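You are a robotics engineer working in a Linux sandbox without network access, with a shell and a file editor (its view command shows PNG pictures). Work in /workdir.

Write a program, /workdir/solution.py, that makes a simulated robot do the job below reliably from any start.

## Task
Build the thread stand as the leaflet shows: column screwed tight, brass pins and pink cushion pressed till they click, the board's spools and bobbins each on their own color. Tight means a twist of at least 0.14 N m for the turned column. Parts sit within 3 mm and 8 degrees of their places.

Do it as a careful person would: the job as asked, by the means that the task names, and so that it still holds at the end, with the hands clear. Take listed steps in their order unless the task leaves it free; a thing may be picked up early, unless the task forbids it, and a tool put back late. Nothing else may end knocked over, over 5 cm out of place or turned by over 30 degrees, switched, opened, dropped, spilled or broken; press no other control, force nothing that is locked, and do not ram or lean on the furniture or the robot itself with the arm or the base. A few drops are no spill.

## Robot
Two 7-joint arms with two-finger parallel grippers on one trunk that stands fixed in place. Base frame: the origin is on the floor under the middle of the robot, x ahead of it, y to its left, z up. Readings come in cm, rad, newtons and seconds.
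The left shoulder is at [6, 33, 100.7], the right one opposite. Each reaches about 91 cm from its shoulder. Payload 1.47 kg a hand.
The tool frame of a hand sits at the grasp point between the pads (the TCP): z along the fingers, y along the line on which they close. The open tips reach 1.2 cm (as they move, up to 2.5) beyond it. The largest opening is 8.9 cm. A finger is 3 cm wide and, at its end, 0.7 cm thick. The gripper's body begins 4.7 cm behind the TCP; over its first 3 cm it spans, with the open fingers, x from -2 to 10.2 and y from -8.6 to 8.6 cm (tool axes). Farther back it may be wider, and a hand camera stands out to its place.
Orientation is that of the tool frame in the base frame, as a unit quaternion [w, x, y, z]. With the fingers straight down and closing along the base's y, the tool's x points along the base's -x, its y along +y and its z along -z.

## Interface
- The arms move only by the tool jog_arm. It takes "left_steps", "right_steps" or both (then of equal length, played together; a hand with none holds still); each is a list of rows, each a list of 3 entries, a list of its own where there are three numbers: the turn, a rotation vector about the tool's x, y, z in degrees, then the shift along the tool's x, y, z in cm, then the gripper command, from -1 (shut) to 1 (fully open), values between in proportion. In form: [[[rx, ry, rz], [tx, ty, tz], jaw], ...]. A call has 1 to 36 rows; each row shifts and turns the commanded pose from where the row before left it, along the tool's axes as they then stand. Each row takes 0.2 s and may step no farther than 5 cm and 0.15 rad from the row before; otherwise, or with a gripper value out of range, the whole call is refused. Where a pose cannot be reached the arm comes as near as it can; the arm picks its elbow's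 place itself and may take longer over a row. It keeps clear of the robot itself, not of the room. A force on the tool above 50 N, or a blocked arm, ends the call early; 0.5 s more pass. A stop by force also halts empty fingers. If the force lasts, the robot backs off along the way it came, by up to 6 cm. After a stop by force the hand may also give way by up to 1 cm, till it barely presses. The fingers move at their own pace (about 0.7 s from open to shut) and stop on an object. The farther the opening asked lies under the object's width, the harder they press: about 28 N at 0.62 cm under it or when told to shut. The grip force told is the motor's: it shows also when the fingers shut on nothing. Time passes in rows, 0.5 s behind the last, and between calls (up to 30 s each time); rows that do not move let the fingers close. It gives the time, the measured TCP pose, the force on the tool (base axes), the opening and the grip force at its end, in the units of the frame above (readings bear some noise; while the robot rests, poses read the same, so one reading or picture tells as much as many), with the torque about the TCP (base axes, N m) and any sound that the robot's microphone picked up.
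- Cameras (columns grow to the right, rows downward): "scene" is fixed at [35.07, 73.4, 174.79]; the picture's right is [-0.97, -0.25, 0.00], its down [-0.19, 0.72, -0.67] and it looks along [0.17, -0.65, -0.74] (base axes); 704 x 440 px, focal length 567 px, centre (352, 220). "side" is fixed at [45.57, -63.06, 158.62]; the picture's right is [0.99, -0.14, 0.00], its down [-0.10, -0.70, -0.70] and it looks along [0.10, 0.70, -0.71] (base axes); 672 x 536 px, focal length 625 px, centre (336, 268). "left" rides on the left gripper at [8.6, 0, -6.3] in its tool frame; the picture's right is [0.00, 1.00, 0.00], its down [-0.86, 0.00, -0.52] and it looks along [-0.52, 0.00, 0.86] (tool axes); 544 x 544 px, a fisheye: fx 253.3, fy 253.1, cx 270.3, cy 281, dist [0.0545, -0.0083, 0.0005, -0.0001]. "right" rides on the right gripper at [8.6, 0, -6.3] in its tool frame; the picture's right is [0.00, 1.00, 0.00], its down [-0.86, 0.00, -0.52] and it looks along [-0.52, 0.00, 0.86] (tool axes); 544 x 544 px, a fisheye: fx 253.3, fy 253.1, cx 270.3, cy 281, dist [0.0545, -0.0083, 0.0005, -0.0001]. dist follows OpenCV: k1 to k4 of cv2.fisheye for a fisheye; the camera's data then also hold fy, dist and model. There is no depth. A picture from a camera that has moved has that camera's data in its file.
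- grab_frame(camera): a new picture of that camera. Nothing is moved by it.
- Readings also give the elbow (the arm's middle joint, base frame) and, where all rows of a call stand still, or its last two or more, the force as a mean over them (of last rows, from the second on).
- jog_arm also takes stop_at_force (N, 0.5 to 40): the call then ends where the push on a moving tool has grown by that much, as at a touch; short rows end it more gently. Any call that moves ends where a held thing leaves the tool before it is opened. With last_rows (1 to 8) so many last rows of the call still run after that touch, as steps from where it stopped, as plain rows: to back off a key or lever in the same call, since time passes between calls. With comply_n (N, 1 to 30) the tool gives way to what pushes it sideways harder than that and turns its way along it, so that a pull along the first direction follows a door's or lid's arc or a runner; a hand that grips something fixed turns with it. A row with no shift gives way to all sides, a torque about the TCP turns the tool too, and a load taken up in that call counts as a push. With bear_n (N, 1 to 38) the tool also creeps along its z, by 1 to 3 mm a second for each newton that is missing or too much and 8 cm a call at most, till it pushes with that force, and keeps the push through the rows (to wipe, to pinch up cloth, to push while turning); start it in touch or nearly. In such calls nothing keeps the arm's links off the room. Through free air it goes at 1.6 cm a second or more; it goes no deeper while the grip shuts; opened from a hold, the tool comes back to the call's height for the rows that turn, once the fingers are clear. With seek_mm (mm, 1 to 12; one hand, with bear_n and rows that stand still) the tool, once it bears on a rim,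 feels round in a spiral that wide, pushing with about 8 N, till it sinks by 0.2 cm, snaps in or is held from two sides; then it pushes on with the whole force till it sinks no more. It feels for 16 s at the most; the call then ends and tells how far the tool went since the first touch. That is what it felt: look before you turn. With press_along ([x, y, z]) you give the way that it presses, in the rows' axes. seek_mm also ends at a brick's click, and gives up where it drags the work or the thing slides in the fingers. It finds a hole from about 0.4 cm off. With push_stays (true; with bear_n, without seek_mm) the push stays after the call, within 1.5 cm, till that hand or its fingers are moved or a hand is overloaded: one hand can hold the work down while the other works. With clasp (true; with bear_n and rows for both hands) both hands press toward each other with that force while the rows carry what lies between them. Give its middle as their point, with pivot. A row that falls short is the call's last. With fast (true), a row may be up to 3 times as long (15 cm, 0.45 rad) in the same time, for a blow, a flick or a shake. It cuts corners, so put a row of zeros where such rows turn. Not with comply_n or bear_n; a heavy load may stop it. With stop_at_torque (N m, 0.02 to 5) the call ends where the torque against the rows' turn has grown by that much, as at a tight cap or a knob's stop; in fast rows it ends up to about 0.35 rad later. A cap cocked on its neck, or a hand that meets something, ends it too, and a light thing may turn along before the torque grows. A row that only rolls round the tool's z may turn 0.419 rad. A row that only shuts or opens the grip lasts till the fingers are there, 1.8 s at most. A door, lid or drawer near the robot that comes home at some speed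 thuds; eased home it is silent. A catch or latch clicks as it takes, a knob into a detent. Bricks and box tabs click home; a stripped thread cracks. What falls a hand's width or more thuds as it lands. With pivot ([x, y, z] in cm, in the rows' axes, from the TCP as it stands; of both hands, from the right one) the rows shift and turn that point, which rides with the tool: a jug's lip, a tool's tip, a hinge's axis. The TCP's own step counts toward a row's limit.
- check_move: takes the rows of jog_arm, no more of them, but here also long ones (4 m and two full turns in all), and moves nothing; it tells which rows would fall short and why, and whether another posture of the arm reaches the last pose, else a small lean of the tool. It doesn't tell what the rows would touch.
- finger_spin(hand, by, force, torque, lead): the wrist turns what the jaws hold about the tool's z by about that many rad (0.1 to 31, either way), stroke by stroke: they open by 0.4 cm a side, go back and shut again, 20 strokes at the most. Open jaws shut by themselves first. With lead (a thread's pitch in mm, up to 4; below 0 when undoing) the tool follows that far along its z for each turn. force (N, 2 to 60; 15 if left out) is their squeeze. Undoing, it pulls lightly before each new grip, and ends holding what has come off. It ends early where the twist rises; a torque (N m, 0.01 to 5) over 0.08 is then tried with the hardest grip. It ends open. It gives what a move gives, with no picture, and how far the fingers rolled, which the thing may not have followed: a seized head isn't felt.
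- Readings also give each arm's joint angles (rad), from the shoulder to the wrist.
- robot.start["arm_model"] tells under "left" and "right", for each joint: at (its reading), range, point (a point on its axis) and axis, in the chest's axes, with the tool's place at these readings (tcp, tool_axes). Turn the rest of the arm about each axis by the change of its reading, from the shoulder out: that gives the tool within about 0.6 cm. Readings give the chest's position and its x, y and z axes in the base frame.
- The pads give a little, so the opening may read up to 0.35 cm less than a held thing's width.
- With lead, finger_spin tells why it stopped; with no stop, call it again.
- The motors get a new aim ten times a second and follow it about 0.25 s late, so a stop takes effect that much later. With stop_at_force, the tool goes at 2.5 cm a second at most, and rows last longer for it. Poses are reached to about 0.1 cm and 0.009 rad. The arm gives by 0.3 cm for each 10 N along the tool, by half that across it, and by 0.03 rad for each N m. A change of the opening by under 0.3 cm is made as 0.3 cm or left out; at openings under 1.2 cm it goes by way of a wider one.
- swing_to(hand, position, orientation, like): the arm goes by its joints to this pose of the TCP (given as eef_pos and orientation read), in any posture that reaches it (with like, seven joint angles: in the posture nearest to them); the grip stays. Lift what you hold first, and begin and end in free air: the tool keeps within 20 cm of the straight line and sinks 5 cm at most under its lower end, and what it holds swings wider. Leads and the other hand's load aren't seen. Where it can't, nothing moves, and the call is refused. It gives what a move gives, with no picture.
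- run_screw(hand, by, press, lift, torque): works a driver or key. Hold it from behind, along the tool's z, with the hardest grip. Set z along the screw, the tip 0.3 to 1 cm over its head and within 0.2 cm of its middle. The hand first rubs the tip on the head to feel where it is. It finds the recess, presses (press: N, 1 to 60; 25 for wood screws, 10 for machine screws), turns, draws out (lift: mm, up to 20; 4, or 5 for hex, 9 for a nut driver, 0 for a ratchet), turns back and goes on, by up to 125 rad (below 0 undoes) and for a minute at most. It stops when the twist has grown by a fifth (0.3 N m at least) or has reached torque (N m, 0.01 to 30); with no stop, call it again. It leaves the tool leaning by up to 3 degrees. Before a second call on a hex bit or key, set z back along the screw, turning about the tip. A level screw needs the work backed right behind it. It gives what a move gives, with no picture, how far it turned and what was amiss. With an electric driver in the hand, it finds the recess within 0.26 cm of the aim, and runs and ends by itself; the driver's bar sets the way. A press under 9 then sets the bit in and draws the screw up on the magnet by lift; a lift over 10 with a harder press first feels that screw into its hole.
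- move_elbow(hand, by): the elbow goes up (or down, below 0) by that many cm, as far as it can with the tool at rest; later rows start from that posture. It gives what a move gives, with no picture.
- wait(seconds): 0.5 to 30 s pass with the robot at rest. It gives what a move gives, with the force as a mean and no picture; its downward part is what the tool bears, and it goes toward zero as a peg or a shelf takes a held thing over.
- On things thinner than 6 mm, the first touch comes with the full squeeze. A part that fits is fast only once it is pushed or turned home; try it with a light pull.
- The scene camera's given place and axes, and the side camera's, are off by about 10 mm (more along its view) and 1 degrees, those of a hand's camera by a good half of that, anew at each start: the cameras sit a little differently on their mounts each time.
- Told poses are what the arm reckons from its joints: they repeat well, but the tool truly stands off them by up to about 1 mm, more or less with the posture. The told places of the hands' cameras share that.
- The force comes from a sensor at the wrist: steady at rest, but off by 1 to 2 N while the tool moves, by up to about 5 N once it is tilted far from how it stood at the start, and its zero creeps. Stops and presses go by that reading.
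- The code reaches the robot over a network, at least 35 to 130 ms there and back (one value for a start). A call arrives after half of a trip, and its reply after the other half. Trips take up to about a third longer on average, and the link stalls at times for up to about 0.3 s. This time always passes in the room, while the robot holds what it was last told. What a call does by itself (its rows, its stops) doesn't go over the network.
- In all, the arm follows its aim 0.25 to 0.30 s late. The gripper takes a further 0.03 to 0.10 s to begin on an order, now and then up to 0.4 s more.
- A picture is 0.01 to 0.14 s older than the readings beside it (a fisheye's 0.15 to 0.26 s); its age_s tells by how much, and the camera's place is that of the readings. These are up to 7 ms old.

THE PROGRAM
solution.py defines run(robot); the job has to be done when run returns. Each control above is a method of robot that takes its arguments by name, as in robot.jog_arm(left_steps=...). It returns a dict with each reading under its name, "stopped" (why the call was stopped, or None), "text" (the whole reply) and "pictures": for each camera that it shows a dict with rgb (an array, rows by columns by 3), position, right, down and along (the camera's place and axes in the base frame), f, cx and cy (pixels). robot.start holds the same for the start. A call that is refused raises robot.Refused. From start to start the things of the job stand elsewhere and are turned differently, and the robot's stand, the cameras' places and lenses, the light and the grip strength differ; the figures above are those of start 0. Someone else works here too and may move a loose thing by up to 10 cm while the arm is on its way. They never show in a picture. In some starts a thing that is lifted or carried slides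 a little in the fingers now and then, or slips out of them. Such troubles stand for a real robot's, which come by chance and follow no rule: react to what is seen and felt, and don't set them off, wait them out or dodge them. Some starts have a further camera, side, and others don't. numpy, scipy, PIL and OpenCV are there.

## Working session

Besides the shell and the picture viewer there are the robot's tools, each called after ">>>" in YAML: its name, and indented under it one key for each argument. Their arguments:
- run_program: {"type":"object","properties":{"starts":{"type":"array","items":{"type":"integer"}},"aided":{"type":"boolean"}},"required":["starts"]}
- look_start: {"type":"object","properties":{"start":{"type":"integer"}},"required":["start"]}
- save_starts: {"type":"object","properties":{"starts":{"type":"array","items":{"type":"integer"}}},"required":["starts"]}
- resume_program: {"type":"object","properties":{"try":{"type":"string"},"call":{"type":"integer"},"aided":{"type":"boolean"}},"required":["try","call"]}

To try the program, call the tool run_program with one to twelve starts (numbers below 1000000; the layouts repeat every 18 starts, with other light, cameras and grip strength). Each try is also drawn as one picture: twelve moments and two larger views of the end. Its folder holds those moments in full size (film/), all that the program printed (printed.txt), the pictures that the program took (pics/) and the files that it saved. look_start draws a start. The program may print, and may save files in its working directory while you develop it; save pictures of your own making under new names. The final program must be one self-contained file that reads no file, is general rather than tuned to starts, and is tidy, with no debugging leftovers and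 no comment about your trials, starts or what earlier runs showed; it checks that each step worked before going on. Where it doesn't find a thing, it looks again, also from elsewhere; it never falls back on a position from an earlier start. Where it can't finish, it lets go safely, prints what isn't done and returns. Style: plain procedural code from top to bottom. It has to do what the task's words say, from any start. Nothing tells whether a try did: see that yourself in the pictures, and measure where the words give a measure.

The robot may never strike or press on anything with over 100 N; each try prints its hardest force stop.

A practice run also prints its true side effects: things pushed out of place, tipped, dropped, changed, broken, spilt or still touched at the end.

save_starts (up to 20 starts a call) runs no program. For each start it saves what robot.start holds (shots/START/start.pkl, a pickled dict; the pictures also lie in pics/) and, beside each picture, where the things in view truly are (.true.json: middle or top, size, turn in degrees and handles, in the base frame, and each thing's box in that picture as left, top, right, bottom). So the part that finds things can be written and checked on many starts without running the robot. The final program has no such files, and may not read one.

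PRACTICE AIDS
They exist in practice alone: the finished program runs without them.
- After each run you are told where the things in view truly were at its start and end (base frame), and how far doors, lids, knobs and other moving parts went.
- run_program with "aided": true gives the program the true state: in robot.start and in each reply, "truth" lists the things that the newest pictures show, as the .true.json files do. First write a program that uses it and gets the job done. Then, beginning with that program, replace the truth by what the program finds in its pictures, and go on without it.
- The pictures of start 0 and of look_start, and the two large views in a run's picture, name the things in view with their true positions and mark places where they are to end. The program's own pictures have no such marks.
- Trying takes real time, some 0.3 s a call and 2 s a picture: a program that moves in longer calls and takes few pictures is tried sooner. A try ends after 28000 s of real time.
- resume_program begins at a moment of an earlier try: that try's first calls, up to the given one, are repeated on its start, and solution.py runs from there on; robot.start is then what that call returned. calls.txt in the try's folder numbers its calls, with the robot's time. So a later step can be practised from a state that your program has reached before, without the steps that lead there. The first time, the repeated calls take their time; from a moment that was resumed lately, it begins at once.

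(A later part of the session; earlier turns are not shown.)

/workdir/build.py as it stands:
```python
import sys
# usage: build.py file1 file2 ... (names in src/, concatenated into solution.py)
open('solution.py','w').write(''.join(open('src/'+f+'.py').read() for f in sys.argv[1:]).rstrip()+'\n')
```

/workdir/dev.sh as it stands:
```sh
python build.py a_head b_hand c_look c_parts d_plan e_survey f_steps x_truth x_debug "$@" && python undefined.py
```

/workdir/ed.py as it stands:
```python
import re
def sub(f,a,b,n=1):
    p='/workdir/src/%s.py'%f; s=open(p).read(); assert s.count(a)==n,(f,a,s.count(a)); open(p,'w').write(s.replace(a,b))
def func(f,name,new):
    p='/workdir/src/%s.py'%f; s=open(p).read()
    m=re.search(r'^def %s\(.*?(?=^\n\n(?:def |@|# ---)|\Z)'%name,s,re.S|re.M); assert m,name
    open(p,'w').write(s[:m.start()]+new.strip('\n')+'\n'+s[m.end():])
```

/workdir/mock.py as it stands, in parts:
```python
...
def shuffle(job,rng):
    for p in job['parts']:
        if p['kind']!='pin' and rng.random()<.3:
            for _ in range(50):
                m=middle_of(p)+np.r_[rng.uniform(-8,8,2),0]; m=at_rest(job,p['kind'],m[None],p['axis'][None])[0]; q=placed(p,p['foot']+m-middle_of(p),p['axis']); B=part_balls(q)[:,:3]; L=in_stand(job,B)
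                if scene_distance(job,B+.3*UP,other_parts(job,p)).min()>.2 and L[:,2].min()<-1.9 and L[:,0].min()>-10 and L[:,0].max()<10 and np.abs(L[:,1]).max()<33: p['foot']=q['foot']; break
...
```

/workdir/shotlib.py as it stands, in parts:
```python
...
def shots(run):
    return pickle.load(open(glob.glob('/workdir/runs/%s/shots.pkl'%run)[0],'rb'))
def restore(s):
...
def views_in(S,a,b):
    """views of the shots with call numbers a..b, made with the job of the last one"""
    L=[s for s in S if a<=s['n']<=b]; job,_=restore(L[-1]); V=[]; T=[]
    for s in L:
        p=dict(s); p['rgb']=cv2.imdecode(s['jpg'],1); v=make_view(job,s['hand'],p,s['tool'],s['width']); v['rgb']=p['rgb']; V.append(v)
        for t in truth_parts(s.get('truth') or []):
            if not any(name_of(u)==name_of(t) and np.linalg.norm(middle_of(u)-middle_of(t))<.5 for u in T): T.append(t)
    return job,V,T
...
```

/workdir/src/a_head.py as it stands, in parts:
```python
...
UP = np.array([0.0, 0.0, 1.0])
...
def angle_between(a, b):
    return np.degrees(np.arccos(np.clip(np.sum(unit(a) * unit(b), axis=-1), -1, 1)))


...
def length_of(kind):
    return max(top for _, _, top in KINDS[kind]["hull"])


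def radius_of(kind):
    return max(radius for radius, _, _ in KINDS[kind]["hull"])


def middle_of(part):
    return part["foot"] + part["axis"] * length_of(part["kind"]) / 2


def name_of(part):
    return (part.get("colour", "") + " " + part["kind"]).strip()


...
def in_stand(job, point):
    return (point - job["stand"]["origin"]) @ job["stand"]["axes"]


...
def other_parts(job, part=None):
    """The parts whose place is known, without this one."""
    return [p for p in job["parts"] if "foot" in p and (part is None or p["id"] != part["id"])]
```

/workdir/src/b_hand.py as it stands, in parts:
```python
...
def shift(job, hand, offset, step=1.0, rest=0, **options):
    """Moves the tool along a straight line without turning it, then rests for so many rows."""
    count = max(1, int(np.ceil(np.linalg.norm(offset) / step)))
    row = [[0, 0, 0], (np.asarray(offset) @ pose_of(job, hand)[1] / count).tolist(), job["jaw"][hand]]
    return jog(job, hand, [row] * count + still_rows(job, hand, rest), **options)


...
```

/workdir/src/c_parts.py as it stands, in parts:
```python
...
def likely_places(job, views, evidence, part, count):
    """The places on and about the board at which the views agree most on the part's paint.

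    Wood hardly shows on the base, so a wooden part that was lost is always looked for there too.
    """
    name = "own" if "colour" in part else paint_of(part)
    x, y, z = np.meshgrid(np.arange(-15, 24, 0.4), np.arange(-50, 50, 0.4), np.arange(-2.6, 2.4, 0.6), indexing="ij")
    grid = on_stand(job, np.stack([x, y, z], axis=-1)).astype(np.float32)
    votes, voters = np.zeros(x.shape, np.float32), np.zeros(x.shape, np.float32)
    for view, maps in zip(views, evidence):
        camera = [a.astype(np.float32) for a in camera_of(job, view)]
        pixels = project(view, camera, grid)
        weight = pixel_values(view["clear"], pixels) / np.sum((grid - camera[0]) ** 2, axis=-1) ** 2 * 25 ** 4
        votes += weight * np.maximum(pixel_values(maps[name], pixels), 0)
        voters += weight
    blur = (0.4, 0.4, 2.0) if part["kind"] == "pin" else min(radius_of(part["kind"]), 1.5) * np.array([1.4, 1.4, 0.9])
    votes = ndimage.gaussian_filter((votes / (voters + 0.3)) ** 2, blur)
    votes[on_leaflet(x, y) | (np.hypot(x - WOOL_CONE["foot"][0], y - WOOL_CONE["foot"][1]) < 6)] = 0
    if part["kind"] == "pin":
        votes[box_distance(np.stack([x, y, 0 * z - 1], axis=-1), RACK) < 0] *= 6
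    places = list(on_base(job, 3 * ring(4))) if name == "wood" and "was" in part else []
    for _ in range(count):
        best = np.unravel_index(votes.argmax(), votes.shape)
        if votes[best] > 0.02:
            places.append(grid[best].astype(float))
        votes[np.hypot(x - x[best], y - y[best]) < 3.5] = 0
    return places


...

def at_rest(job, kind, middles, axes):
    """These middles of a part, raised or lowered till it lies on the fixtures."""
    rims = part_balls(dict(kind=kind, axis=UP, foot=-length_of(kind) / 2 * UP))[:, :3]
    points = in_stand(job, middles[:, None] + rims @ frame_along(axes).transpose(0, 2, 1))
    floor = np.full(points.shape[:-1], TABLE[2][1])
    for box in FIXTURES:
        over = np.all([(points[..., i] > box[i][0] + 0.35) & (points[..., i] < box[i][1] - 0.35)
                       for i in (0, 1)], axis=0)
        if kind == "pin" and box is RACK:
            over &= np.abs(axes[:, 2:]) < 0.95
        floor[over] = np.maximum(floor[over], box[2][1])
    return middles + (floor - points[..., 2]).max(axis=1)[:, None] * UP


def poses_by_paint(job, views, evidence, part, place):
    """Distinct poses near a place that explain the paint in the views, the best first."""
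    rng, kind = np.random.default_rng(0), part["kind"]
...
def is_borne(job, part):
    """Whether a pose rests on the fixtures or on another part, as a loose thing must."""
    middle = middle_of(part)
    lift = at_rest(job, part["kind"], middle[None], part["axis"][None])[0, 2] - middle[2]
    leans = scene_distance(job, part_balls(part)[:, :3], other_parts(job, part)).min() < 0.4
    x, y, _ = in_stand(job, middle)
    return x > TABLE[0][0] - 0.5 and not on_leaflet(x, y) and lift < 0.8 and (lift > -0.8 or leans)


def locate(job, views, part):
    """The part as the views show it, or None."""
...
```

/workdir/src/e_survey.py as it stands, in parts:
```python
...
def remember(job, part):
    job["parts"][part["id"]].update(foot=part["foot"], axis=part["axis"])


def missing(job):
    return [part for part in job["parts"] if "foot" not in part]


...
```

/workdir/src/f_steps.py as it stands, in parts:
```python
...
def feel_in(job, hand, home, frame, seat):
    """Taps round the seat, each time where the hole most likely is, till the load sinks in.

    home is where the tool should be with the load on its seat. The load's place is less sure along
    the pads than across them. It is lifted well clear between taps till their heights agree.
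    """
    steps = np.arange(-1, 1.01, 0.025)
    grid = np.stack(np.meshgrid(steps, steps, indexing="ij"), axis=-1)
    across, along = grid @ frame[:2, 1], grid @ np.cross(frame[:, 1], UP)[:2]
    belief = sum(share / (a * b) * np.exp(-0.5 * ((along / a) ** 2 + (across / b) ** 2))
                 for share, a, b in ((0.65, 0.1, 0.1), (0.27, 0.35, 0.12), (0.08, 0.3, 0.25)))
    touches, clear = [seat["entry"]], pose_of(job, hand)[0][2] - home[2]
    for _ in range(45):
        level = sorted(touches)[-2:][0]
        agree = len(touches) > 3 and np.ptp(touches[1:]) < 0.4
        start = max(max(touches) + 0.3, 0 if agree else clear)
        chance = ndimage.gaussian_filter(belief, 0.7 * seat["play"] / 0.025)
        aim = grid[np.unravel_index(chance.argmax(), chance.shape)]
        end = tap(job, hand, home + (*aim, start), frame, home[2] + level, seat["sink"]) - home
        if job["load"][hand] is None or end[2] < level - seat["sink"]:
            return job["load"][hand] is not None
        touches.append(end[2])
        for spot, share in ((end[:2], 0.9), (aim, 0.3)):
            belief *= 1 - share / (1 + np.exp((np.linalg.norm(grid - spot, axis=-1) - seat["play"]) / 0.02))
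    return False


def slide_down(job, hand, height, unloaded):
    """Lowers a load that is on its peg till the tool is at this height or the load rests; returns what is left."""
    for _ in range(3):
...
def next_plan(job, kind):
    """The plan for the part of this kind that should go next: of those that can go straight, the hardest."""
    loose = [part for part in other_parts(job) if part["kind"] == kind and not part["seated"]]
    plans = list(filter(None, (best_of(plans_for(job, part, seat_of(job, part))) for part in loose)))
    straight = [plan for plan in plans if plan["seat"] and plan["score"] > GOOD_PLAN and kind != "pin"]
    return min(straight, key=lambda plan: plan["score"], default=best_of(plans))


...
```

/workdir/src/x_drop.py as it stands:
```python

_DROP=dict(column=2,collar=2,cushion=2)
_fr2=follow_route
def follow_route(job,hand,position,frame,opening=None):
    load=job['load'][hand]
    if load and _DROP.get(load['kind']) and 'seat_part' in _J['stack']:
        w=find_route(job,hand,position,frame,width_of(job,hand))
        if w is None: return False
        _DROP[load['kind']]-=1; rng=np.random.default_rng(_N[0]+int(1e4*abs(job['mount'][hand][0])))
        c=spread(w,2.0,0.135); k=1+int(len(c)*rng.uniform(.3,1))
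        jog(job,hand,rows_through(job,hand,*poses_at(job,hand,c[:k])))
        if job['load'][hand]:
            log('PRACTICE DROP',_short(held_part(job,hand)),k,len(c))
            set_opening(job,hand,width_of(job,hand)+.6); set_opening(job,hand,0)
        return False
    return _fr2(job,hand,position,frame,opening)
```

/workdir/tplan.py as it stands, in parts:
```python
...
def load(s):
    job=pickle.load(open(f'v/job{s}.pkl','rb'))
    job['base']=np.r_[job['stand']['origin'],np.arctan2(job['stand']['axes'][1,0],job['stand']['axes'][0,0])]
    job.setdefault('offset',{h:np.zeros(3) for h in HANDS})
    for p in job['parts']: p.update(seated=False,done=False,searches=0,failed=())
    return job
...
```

```bash
cd /workdir && grep -n "at_rest(" src/*.py *.py | grep -v "^final1\|^solution" | cut -c1-150; cat > e6.py <<'EOF'
from ed import *
sub('c_parts','''def at_rest(job, kind, middles, axes):
    """These middles of a part, raised or lowered till it lies on the fixtures."""
''','''def at_rest(job, part, middles, axes):
    """These middles of a part, raised or lowered till it lies on the fixtures or on top of a standing part."""
    kind = part["kind"]
''')
sub('c_parts','''        floor[over] = np.maximum(floor[over], box[2][1])
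''','''        floor[over] = np.maximum(floor[over], box[2][1])
    for other in other_parts(job, part):
        if abs(other["axis"][2]) > 0.95 and "pin" not in (kind, other["kind"]):
            over = np.linalg.norm((middles - middle_of(other))[:, :2], axis=1) < radius_of(other["kind"])
            floor[over] = np.maximum(floor[over], in_stand(job, middle_of(other))[2] + length_of(other["kind"]) / 2)
''')
sub('c_parts','at_rest(job, kind, ','at_rest(job, part, ',2)
sub('c_parts','at_rest(job, part["kind"], ','at_rest(job, part, ')
sub('d_plan','at_rest(job, kind, ','at_rest(job, part, ')
sub('c_parts','np.arange(-2.6, 2.4, 0.6)','np.arange(-2.6, 3.6, 0.6)')
sub('f_steps','''    the pads than across them. It is lifted well clear between taps till their heights agree.
''','''    the pads than across them. It is lifted well clear between taps till their heights agree, and
    farther still if it never sinks, since it may then hang lower in the fingers than was thought.
''')
sub('f_steps','''- seat["play"]) / 0.02))
    return False
''','''- seat["play"]) / 0.02))
    shift(job, hand, (max(touches) - touches[-1] + 2) * UP)
    if job["load"][hand] is not None:
        job["load"][hand]["foot"] -= (max(touches) - seat["entry"]) * job["load"][hand]["axis"]
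    return False
''')
EOF
python e6.py; sed -i "s/at_rest(job,p\['kind'\],/at_rest(job,p,/" mock.py; cat > treg.py <<'EOF'
# survey regression: treg.py RUN..
from shotlib import *
for run in sys.argv[1:]:
    S=shots(run); first=[s for s in S if not s['stack']][:20]; first=[s for i,s in enumerate(first) if i not in(0,10)]
    job,V,T=views_in(first,0,999); out=[]; t0=time.time()
    for part in missing(job):
        f=locate(job,V,part)
        if f is None: out.append('MISS '+name_of(part)); continue
        remember(job,f); e=min([np.linalg.norm(middle_of(t)-middle_of(f)) for t in T if name_of(t)==name_of(f)] or [99])
        if e>.25: out.append('%s e%.2f q%.1f'%(name_of(f),e,f['quality']))
    print(run,'%.0fs'%(time.time()-t0),out,flush=True)
EOF
cat > t3.py <<'EOF'
from shotlib import *
S=shots('029_start3')
for a,b in (681,695),(681,736),(737,835):
    job,V,T=views_in(S,a,b); p=[p for p in job['parts'] if p['kind']=='collar'][0]; f=locate(job,V,p); t=[t for t in T if t['kind']=='collar'][0]
    print(len(V),f and (middle_of(f)-middle_of(t),f['axis'],f['match'],f['cover']),angle_between(t['axis'],UP))
    if f: remember(job,f); pl=next_plan(job,'collar'); print(pl and pl['score'])
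EOF
export OMP_NUM_THREADS=1; python t3.py; R=$(ls -d runs/02[34]*/shots.pkl | sed 's#runs/##;s#/shots.pkl##'); A=$(echo $R | tr ' ' '\n' | awk 'NR%2'); B=$(echo $R | tr ' ' '\n' | awk 'NR%2==0'); (python treg.py $A > o1.txt 2>&1 & python treg.py $B > o2.txt 2>&1; wait); cat o1.txt o2.txt
```

```text
src/c_parts.py:162:def at_rest(job, kind, middles, axes):
src/c_parts.py:185:        middles = at_rest(job, kind, middles.reshape(-1, 3), axes)
src/c_parts.py:265:    middle = at_rest(job, kind, middle_of(free)[None], level[None])[0]
src/c_parts.py:296:    lift = at_rest(job, part["kind"], middle[None], part["axis"][None])[0, 2] - middle[2]
src/d_plan.py:142:        middles = at_rest(job, kind, spots, np.tile(axis, (len(spots), 1)))
mock.py:61:                m=middle_of(p)+np.r_[rng.uniform(-8,8,2),0]; m=at_rest(job,p['kind'],m[None],p['axis'][None])[0]; q=placed(p,p['foot']+m-mi
tlying.py:11:        p['foot_known']=True; a=rng.uniform(0,2*np.pi); ax=np.array([np.cos(a),np.sin(a),0]); m=on_stand(job,(rng.uniform(-8,8),rng.unifo
5 (array([-0.15,  0.02,  0.1 ]), array([-0.,  0.,  1.]), np.float64(0.5188498304270274), np.float64(0.33065441242935567)) 0.0
6.614636247374284
18 (array([-0.14,  0.02,  0.1 ]), array([-0.,  0.,  1.]), np.float64(0.5050130738720984), np.float64(0.32804069804282465)) 0.0
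6.6118090990923815
30 (array([-0.18,  0.  ,  0.09]), array([-0.,  0.,  1.]), np.float64(0.515271695153421), np.float64(0.3355372662587655)) 0.0
6.616549172948263
023_start0 18s []
023_start2 18s []
023_start4 19s []
024_start11 17s ['yellow spool e0.25 q2.0']
024_start13 18s []
024_start16 16s []
024_start6 17s []
024_start8 18s []
023_start1 18s []
023_start3 17s ['yellow spool e0.25 q2.5', 'green spool e0.25 q2.7']
023_start5 19s []
024_start12 18s []
024_start15 16s []
024_start17 16s []
024_start7 17s []
024_start9 17s []
```

```bash
cd /workdir && sed -i "s/^_DROP=.*/_DROP=dict(pin=2,spool=3,bobbin=5)/; s/; set_opening(job,hand,0)/; job['load'][hand]=None/; s/rng.uniform(.3,1)/rng.uniform(.1,1)/" src/x_drop.py && python - <<'EOF'
from ed import *
sub('x_drop',"    if load and _DROP.get(load['kind']) and 'seat_part' in _J['stack']:","    if load and _DROP.get(load['kind']) and 'seat_part' in _J['stack'] and _J.get(load['id'],0)<1+(load['kind']=='bobbin') and sum(p['done'] for p in job['parts'] if p['kind']==load['kind'])>0:\n        _J[load['id']]=_J.get(load['id'],0)+1")
EOF
bash dev.sh x_drop; rm -rf src_030; cp -r src src_030
```

```text
(no output)
```

>>> run_program:
  starts: [0,4,5,8,9,13]
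  aided: true

```text
start 0: the program ran to its end; ended at 1681 s after 1099 calls; force stops 0; side effects: thread spool yellow on the floor; picture: runs/030_start0/film.png
truly, at the start (base frame, cm): green wooden spool middle [65.0, 20.0, 88.9], turned -103.0 degrees; green plastic bobbin middle [72.3, 27.8, 86.6], turned -14.0 degrees; red wooden spool middle [56.4, 36.1, 87.5], turned 177.0 degrees; red plastic bobbin middle [57.2, -15.4, 87.5], turned -61.0 degrees; blue wooden spool middle [53.8, 24.4, 88.9], turned 176.0 degrees; blue plastic bobbin middle [59.3, 10.4, 87.5], turned 39.0 degrees; yellow wooden spool middle [53.6, 16.7, 88.9], turned 145.0 degrees; yellow plastic bobbin middle [73.0, 22.3, 86.9], turned -90.0 degrees; cushion collar middle [62.0, -28.2, 87.7], turned 138.0 degrees; turned column middle [48.5, -11.1, 88.0], turned -43.0 degrees; brass pin middle [53.2, -13.5, 90.7], turned -90.0 degrees; brass pin middle [53.2, -18.3, 90.7], turned -90.0 degrees; brass pin middle [53.2, -23.1, 90.7], turned -90.0 degrees; brass pin middle [53.2, -27.9, 90.7], turned -90.0 degrees; pink cushion top middle [70.1, -28.1, 88.9], turned -10.0 degrees; thread stand base middle [59.0, -1.0, 88.5], turned -90.0 degrees
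truly, at the end (base frame, cm): green wooden spool middle [63.1, -5.1, 90.9], turned 94.0 degrees; green plastic bobbin middle [72.3, 27.8, 86.6], turned -14.0 degrees; red wooden spool middle [54.9, 3.2, 90.9], turned 169.0 degrees; red plastic bobbin middle [57.2, -15.4, 87.5], turned -61.0 degrees; blue wooden spool middle [63.2, 3.0, 90.9], turned -164.0 degrees; blue plastic bobbin middle [59.3, 10.4, 87.5], turned 39.0 degrees; yellow wooden spool middle [43.2, -77.2, 1.5], turned -133.0 degrees; yellow plastic bobbin middle [73.0, 22.3, 86.9], turned -90.0 degrees; cushion collar middle [62.0, -28.2, 87.7], turned 138.0 degrees; turned column middle [59.0, -1.0, 94.0], turned 18.0 degrees; brass pin middle [54.9, 3.2, 91.5], turned -104.0 degrees; brass pin middle [63.2, 3.1, 91.5], turned -67.0 degrees; brass pin middle [54.8, -5.0, 91.5], turned -150.0 degrees; brass pin middle [63.0, -5.1, 91.5], turned -92.0 degrees; pink cushion top middle [70.1, -28.1, 88.9], turned -10.0 degrees
The column has slipped out of the fingers.
The column is screwed in with 0.22 N m.
Not done: cushion, yellow spool, yellow bobbin, red bobbin, green bobbin, blue bobbin, collar.

start 4: the program ran to its end; ended at 1694 s after 1181 calls; force stops 0; side effects: none; picture: runs/030_start4/film.png
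truly, at the start (base frame, cm): green wooden spool middle [66.6, 24.0, 88.9], turned -97.0 degrees; green plastic bobbin middle [57.0, 9.0, 87.5], turned -5.0 degrees; red wooden spool middle [69.5, 17.4, 88.9], turned -14.0 degrees; red plastic bobbin middle [53.1, 30.4, 86.6], turned -6.0 degrees; blue wooden spool middle [79.8, 26.5, 87.5], turned -89.0 degrees; blue plastic bobbin middle [54.7, 24.4, 87.5], turned 123.0 degrees; yellow wooden spool middle [71.1, 12.0, 88.9], turned 148.0 degrees; yellow plastic bobbin middle [53.2, -6.4, 86.6], turned 66.0 degrees; cushion collar middle [66.1, -33.4, 87.7], turned 172.0 degrees; turned column middle [61.3, -21.6, 88.3], turned -9.0 degrees; brass pin middle [58.2, -13.5, 90.7], turned -90.0 degrees; brass pin middle [58.2, -18.3, 90.7], turned -90.0 degrees; brass pin middle [58.2, -23.1, 90.7], turned -90.0 degrees; brass pin middle [58.2, -27.9, 90.7], turned -90.0 degrees; pink cushion top middle [78.4, -29.5, 88.5], turned -102.0 degrees
truly, at the end (base frame, cm): green wooden spool middle [66.6, 24.0, 88.9], turned -97.0 degrees; green plastic bobbin middle [57.0, 9.0, 87.5], turned -5.0 degrees; red wooden spool middle [69.5, 17.4, 88.9], turned -14.0 degrees; red plastic bobbin middle [53.1, 30.4, 86.6], turned -6.0 degrees; blue wooden spool middle [79.8, 26.5, 87.5], turned -89.0 degrees; blue plastic bobbin middle [54.7, 24.4, 87.5], turned 123.0 degrees; yellow wooden spool middle [71.1, 12.0, 88.9], turned 148.0 degrees; yellow plastic bobbin middle [53.2, -6.4, 86.6], turned 66.0 degrees; cushion collar middle [66.1, -33.4, 87.7], turned 172.0 degrees; turned column middle [64.1, -1.0, 94.0], turned 55.0 degrees; brass pin middle [52.3, -11.0, 86.7], turned 157.0 degrees; brass pin middle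 [68.2, 3.1, 91.5], turned -74.0 degrees; brass pin middle [59.7, 3.2, 91.5], turned -103.0 degrees; brass pin middle [68.1, -5.1, 91.5], turned -71.0 degrees; pink cushion top middle [78.5, -29.5, 88.5], turned -102.0 degrees
The column is screwed in with 0.21 N m.
The pin has slipped out of the fingers.
Not done: cushion, yellow spool, red spool, green spool, blue spool, yellow bobbin, red bobbin, green bobbin, blue bobbin, collar, pin.

start 5: the program ran to its end; ended at 2179 s after 1469 calls; force stops 0; side effects: none; picture: runs/030_start5/film.png
truly, at the start (base frame, cm): green wooden spool middle [57.0, 36.2, 88.9], turned -145.0 degrees; green plastic bobbin middle [48.3, 3.2, 87.0], turned -43.0 degrees; red wooden spool middle [63.6, 40.5, 87.5], turned 166.0 degrees; red plastic bobbin middle [68.0, 28.7, 87.5], turned -116.0 degrees; blue wooden spool middle [59.0, 28.0, 88.9], turned 44.0 degrees; blue plastic bobbin middle [53.9, 23.3, 87.5], turned 39.0 degrees; yellow wooden spool middle [51.0, 36.3, 88.9], turned 85.0 degrees; yellow plastic bobbin middle [47.3, 22.2, 86.9], turned -97.0 degrees; cushion collar middle [58.8, -16.4, 87.7], turned 119.0 degrees; turned column middle [57.8, -24.6, 88.3], turned -35.0 degrees; brass pin middle [53.2, -8.5, 90.7], turned -90.0 degrees; brass pin middle [53.2, -13.3, 90.7], turned -90.0 degrees; brass pin middle [53.2, -18.1, 90.7], turned -90.0 degrees; brass pin middle [53.2, -22.9, 90.7], turned -90.0 degrees; pink cushion top middle [69.6, -23.6, 88.9], turned -8.0 degrees
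truly, at the end (base frame, cm): green wooden spool middle [63.1, -0.2, 90.9], turned -123.0 degrees; green plastic bobbin middle [63.1, -0.2, 93.5], turned -168.0 degrees; red wooden spool middle [54.9, 8.0, 90.9], turned 69.0 degrees; red plastic bobbin middle [55.0, 8.1, 93.5], turned -116.0 degrees; blue wooden spool middle [63.3, 8.0, 90.9], turned 88.0 degrees; blue plastic bobbin middle [63.2, 7.9, 93.5], turned -53.0 degrees; yellow wooden spool middle [55.1, -0.1, 90.9], turned 116.0 degrees; yellow plastic bobbin middle [16.1, -0.5, 5.2], turned 132.0 degrees; cushion collar middle [58.8, -16.4, 87.7], turned 119.0 degrees; turned column middle [59.1, 4.0, 94.0], turned 39.0 degrees; brass pin middle [63.2, 8.0, 91.5], turned -44.0 degrees; brass pin middle [55.0, -0.1, 91.5], turned -145.0 degrees; brass pin middle [55.0, 8.1, 91.5], turned 166.0 degrees; brass pin middle [63.1, -0.1, 91.5], turned -104.0 degrees; pink cushion top middle [69.6, -23.6, 88.9], turned -8.0 degrees
The column is screwed in with 0.24 N m.
The pin has slipped out of the fingers.
Not done: cushion, yellow bobbin, collar.

start 8: the program ran to its end; ended at 1585 s after 1051 calls; force stops 0; side effects: none; picture: runs/030_start8/film.png
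truly, at the start (base frame, cm): green wooden spool middle [74.9, 30.1, 87.5], turned -104.0 degrees; green plastic bobbin middle [57.9, 11.6, 87.5], turned 79.0 degrees; red wooden spool middle [45.9, 30.6, 87.5], turned -84.0 degrees; red plastic bobbin middle [67.6, 29.5, 87.5], turned -30.0 degrees; blue wooden spool middle [55.2, 30.3, 88.9], turned -99.0 degrees; blue plastic bobbin middle [59.6, 28.3, 87.5], turned 167.0 degrees; yellow wooden spool middle [57.5, 20.0, 88.9], turned -47.0 degrees; yellow plastic bobbin middle [48.4, 21.1, 87.0], turned 26.0 degrees; cushion collar middle [48.0, -32.1, 87.4], turned 6.0 degrees; turned column middle [65.2, -15.2, 88.3], turned -173.0 degrees; brass pin middle [53.2, -13.5, 90.7], turned -90.0 degrees; brass pin middle [53.2, -18.3, 90.7], turned -90.0 degrees; brass pin middle [53.2, -23.1, 90.7], turned -90.0 degrees; brass pin middle [53.2, -27.9, 90.7], turned -90.0 degrees; pink cushion top middle [61.3, -33.4, 88.9], turned -118.0 degrees; thread stand base middle [59.0, -1.0, 88.5], turned -90.0 degrees
truly, at the end (base frame, cm): green wooden spool middle [63.8, -2.8, 91.8], turned -158.0 degrees; green plastic bobbin middle [57.9, 11.6, 87.5], turned 79.0 degrees; red wooden spool middle [54.9, 3.2, 91.1], turned -174.0 degrees; red plastic bobbin middle [67.6, 29.5, 87.5], turned -30.0 degrees; blue wooden spool middle [63.0, 3.0, 91.7], turned -131.0 degrees; blue plastic bobbin middle [59.6, 28.3, 87.5], turned 167.0 degrees; yellow wooden spool middle [54.9, -5.0, 91.1], turned -43.0 degrees; yellow plastic bobbin middle [48.4, 21.1, 87.0], turned 27.0 degrees; cushion collar middle [48.0, -32.1, 87.4], turned 6.0 degrees; turned column middle [58.7, -0.9, 94.5], turned 174.0 degrees; brass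 pin middle [63.0, 3.1, 92.3], turned -52.0 degrees; brass pin middle [54.9, -5.0, 91.7], turned -90.0 degrees; brass pin middle [54.8, 3.2, 91.7], turned -90.0 degrees; brass pin middle [63.0, -5.1, 92.3], turned -89.0 degrees; pink cushion top middle [61.3, -33.4, 88.9], turned -118.0 degrees
The column is screwed in with 0.21 N m.
Not done: cushion, green spool, yellow bobbin, red bobbin, green bobbin, blue bobbin, collar.

start 9: the program ran to its end; ended at 1230 s after 813 calls; force stops 0; side effects: none; picture: runs/030_start9/film.png
truly, at the start (base frame, cm): green wooden spool middle [78.0, 35.1, 88.4], turned -132.0 degrees; green plastic bobbin middle [53.4, 12.5, 87.1], turned -44.0 degrees; red wooden spool middle [55.6, 29.7, 88.9], turned 151.0 degrees; red plastic bobbin middle [60.5, 22.7, 87.5], turned 70.0 degrees; blue wooden spool middle [63.5, 14.9, 88.9], turned -117.0 degrees; blue plastic bobbin middle [56.0, 19.2, 87.5], turned -118.0 degrees; yellow wooden spool middle [61.4, 33.2, 88.9], turned -126.0 degrees; yellow plastic bobbin middle [78.2, 30.1, 86.6], turned -107.0 degrees; cushion collar middle [64.4, -8.5, 87.7], turned -165.0 degrees; turned column middle [75.1, -24.5, 88.3], turned -13.0 degrees; brass pin middle [58.2, -8.5, 90.7], turned -90.0 degrees; brass pin middle [58.2, -13.3, 90.7], turned -90.0 degrees; brass pin middle [58.2, -18.1, 90.7], turned -90.0 degrees; brass pin middle [58.2, -22.9, 90.7], turned -90.0 degrees; pink cushion top middle [67.0, -16.4, 88.9], turned 108.0 degrees; thread stand base middle [64.0, 4.0, 88.5], turned -90.0 degrees
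truly, at the end (base frame, cm): green wooden spool middle [78.0, 35.2, 88.4], turned -132.0 degrees; green plastic bobbin middle [53.4, 12.5, 87.0], turned -43.0 degrees; red wooden spool middle [55.6, 29.7, 88.9], turned 151.0 degrees; red plastic bobbin middle [60.5, 22.7, 87.5], turned 70.0 degrees; blue wooden spool middle [63.5, 14.9, 88.9], turned -117.0 degrees; blue plastic bobbin middle [56.0, 19.2, 87.5], turned -118.0 degrees; yellow wooden spool middle [61.4, 33.2, 88.9], turned -126.0 degrees; yellow plastic bobbin middle [78.2, 30.1, 86.6], turned -107.0 degrees; cushion collar middle [64.4, -8.6, 87.7], turned -166.0 degrees; turned column middle [64.0, 4.0, 94.0], turned 86.0 degrees; brass pin middle [68.0, -0.2, 91.5], turned -103.0 degrees; brass pin middle [62.5, -5.5, 87.1], turned -88.0 degrees; brass pin middle [68.2, 8.0, 91.5], turned -112.0 degrees; brass pin middle [59.9, 8.2, 91.5], turned -83.0 degrees; pink cushion top middle [67.0, -16.4, 88.9], turned 108.0 degrees
The column is screwed in with 0.22 N m.
Not done: cushion, yellow spool, red spool, green spool, blue spool, yellow bobbin, red bobbin, green bobbin, blue bobbin, collar, pin.

start 13: the program ran to its end; ended at 1943 s after 1183 calls; force stops 0; side effects: none; picture: runs/030_start13/film.png
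truly, at the start (base frame, cm): green wooden spool middle [80.0, 28.9, 87.5], turned 73.0 degrees; green plastic bobbin middle [61.2, 16.5, 87.5], turned 49.0 degrees; red wooden spool middle [52.4, 15.3, 88.4], turned -178.0 degrees; red plastic bobbin middle [66.3, 17.3, 87.5], turned 109.0 degrees; blue wooden spool middle [69.2, 34.9, 88.9], turned 89.0 degrees; blue plastic bobbin middle [70.9, 15.4, 87.5], turned -78.0 degrees; yellow wooden spool middle [54.6, 35.8, 88.9], turned -40.0 degrees; yellow plastic bobbin middle [67.1, 30.4, 87.5], turned 80.0 degrees; cushion collar middle [56.3, -28.0, 87.7], turned 77.0 degrees; turned column middle [61.8, -10.4, 88.3], turned -11.0 degrees; brass pin middle [58.2, -8.5, 90.7], turned -90.0 degrees; brass pin middle [58.2, -13.3, 90.7], turned -90.0 degrees; brass pin middle [58.2, -18.1, 90.7], turned -90.0 degrees; brass pin middle [58.2, -22.9, 90.7], turned -90.0 degrees; pink cushion top middle [73.9, -22.7, 88.9], turned -94.0 degrees; thread stand base middle [64.0, 4.0, 88.5], turned -90.0 degrees
truly, at the end (base frame, cm): green wooden spool middle [68.0, 0.0, 90.9], turned -173.0 degrees; green plastic bobbin middle [68.1, -0.1, 93.5], turned 96.0 degrees; red wooden spool middle [60.0, 8.2, 90.9], turned -177.0 degrees; red plastic bobbin middle [59.9, 8.2, 93.5], turned 92.0 degrees; blue wooden spool middle [68.1, 8.2, 90.9], turned -75.0 degrees; blue plastic bobbin middle [68.1, 8.0, 93.5], turned -55.0 degrees; yellow wooden spool middle [59.7, 0.1, 90.9], turned -37.0 degrees; yellow plastic bobbin middle [59.7, 0.2, 93.5], turned 47.0 degrees; cushion collar middle [64.0, 4.1, 98.2], turned 85.0 degrees; turned column middle [64.0, 4.0, 94.0], turned 142.0 degrees; brass pin middle [68.1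, 8.1, 91.5], turned -110.0 degrees; brass pin middle [68.0, -0.1, 91.5], turned -85.0 degrees; brass pin middle [59.7, 0.1, 91.5], turned 14.0 degrees; brass pin middle [59.9, 8.2, 91.5], turned -82.0 degrees; pink cushion top middle [64.0, 4.0, 100.0], turned -71.0 degrees
The column is screwed in with 0.22 N m.
The thread stand is built.
```

```bash
cd /workdir && ls && wc -l src/*.py && cat dev.sh && cat src/x_drop.py
```

```text
allfind.sh
build.py
cal0.py
cam0.py
dev.sh
devlib.py
e1.py
e2.py
e3.py
e4.py
e5.py
e6.py
ed.py
final1.py
fix0.pkl
keep
lg.py
lsall.py
mock.py
mont.py
o1.txt
o2.txt
piclib.py
pics
resume.txt
runs
shotlib.py
shots
solution.py
src
src_019
src_023
src_024
src_030
src_final1
src_prewrap
start0
t.py
t1.py
t11.py
t114.py
t114b.py
t2.py
t3.py
tcol.py
tdbg.py
tedge.py
tempty.py
tfind.py
thold.py
tlay.py
tlook.py
tlying.py
tpd.py
tpin.py
tplan.py
tprof.py
tprof2.py
treg.py
troute.py
tseat.py
tsharp.py
tslid.py
tslid2.py
tslid3.py
tslid4.py
tzoom.py
undefined.py
v
   220 src/a_head.py
   393 src/b_hand.py
   191 src/c_look.py
   339 src/c_parts.py
   194 src/d_plan.py
   238 src/e_survey.py
   507 src/f_steps.py
    93 src/x_debug.py
    17 src/x_drop.py
    65 src/x_mech.py
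    29 src/x_probe.py
    13 src/x_resume.py
    32 src/x_survey.py
    20 src/x_truth.py
  2351 total
python build.py a_head b_hand c_look c_parts d_plan e_survey f_steps x_truth x_debug "$@" && python undefined.py

_DROP=dict(pin=2,spool=3,bobbin=5)
_fr2=follow_route
def follow_route(job,hand,position,frame,opening=None):
    load=job['load'][hand]
    if load and _DROP.get(load['kind']) and 'seat_part' in _J['stack'] and _J.get(load['id'],0)<1+(load['kind']=='bobbin') and sum(p['done'] for p in job['parts'] if p['kind']==load['kind'])>0:
        _J[load['id']]=_J.get(load['id'],0)+1
        w=find_route(job,hand,position,frame,width_of(job,hand))
        if w is None: return False
        _DROP[load['kind']]-=1; rng=np.random.default_rng(_N[0]+int(1e4*abs(job['mount'][hand][0])))
        c=spread(w,2.0,0.135); k=1+int(len(c)*rng.uniform(.1,1))
        jog(job,hand,rows_through(job,hand,*poses_at(job,hand,c[:k])))
        if job['load'][hand]:
            log('PRACTICE DROP',_short(held_part(job,hand)),k,len(c))
            set_opening(job,hand,width_of(job,hand)+.6); job['load'][hand]=None
        return False
    return _fr2(job,hand,position,frame,opening)
```

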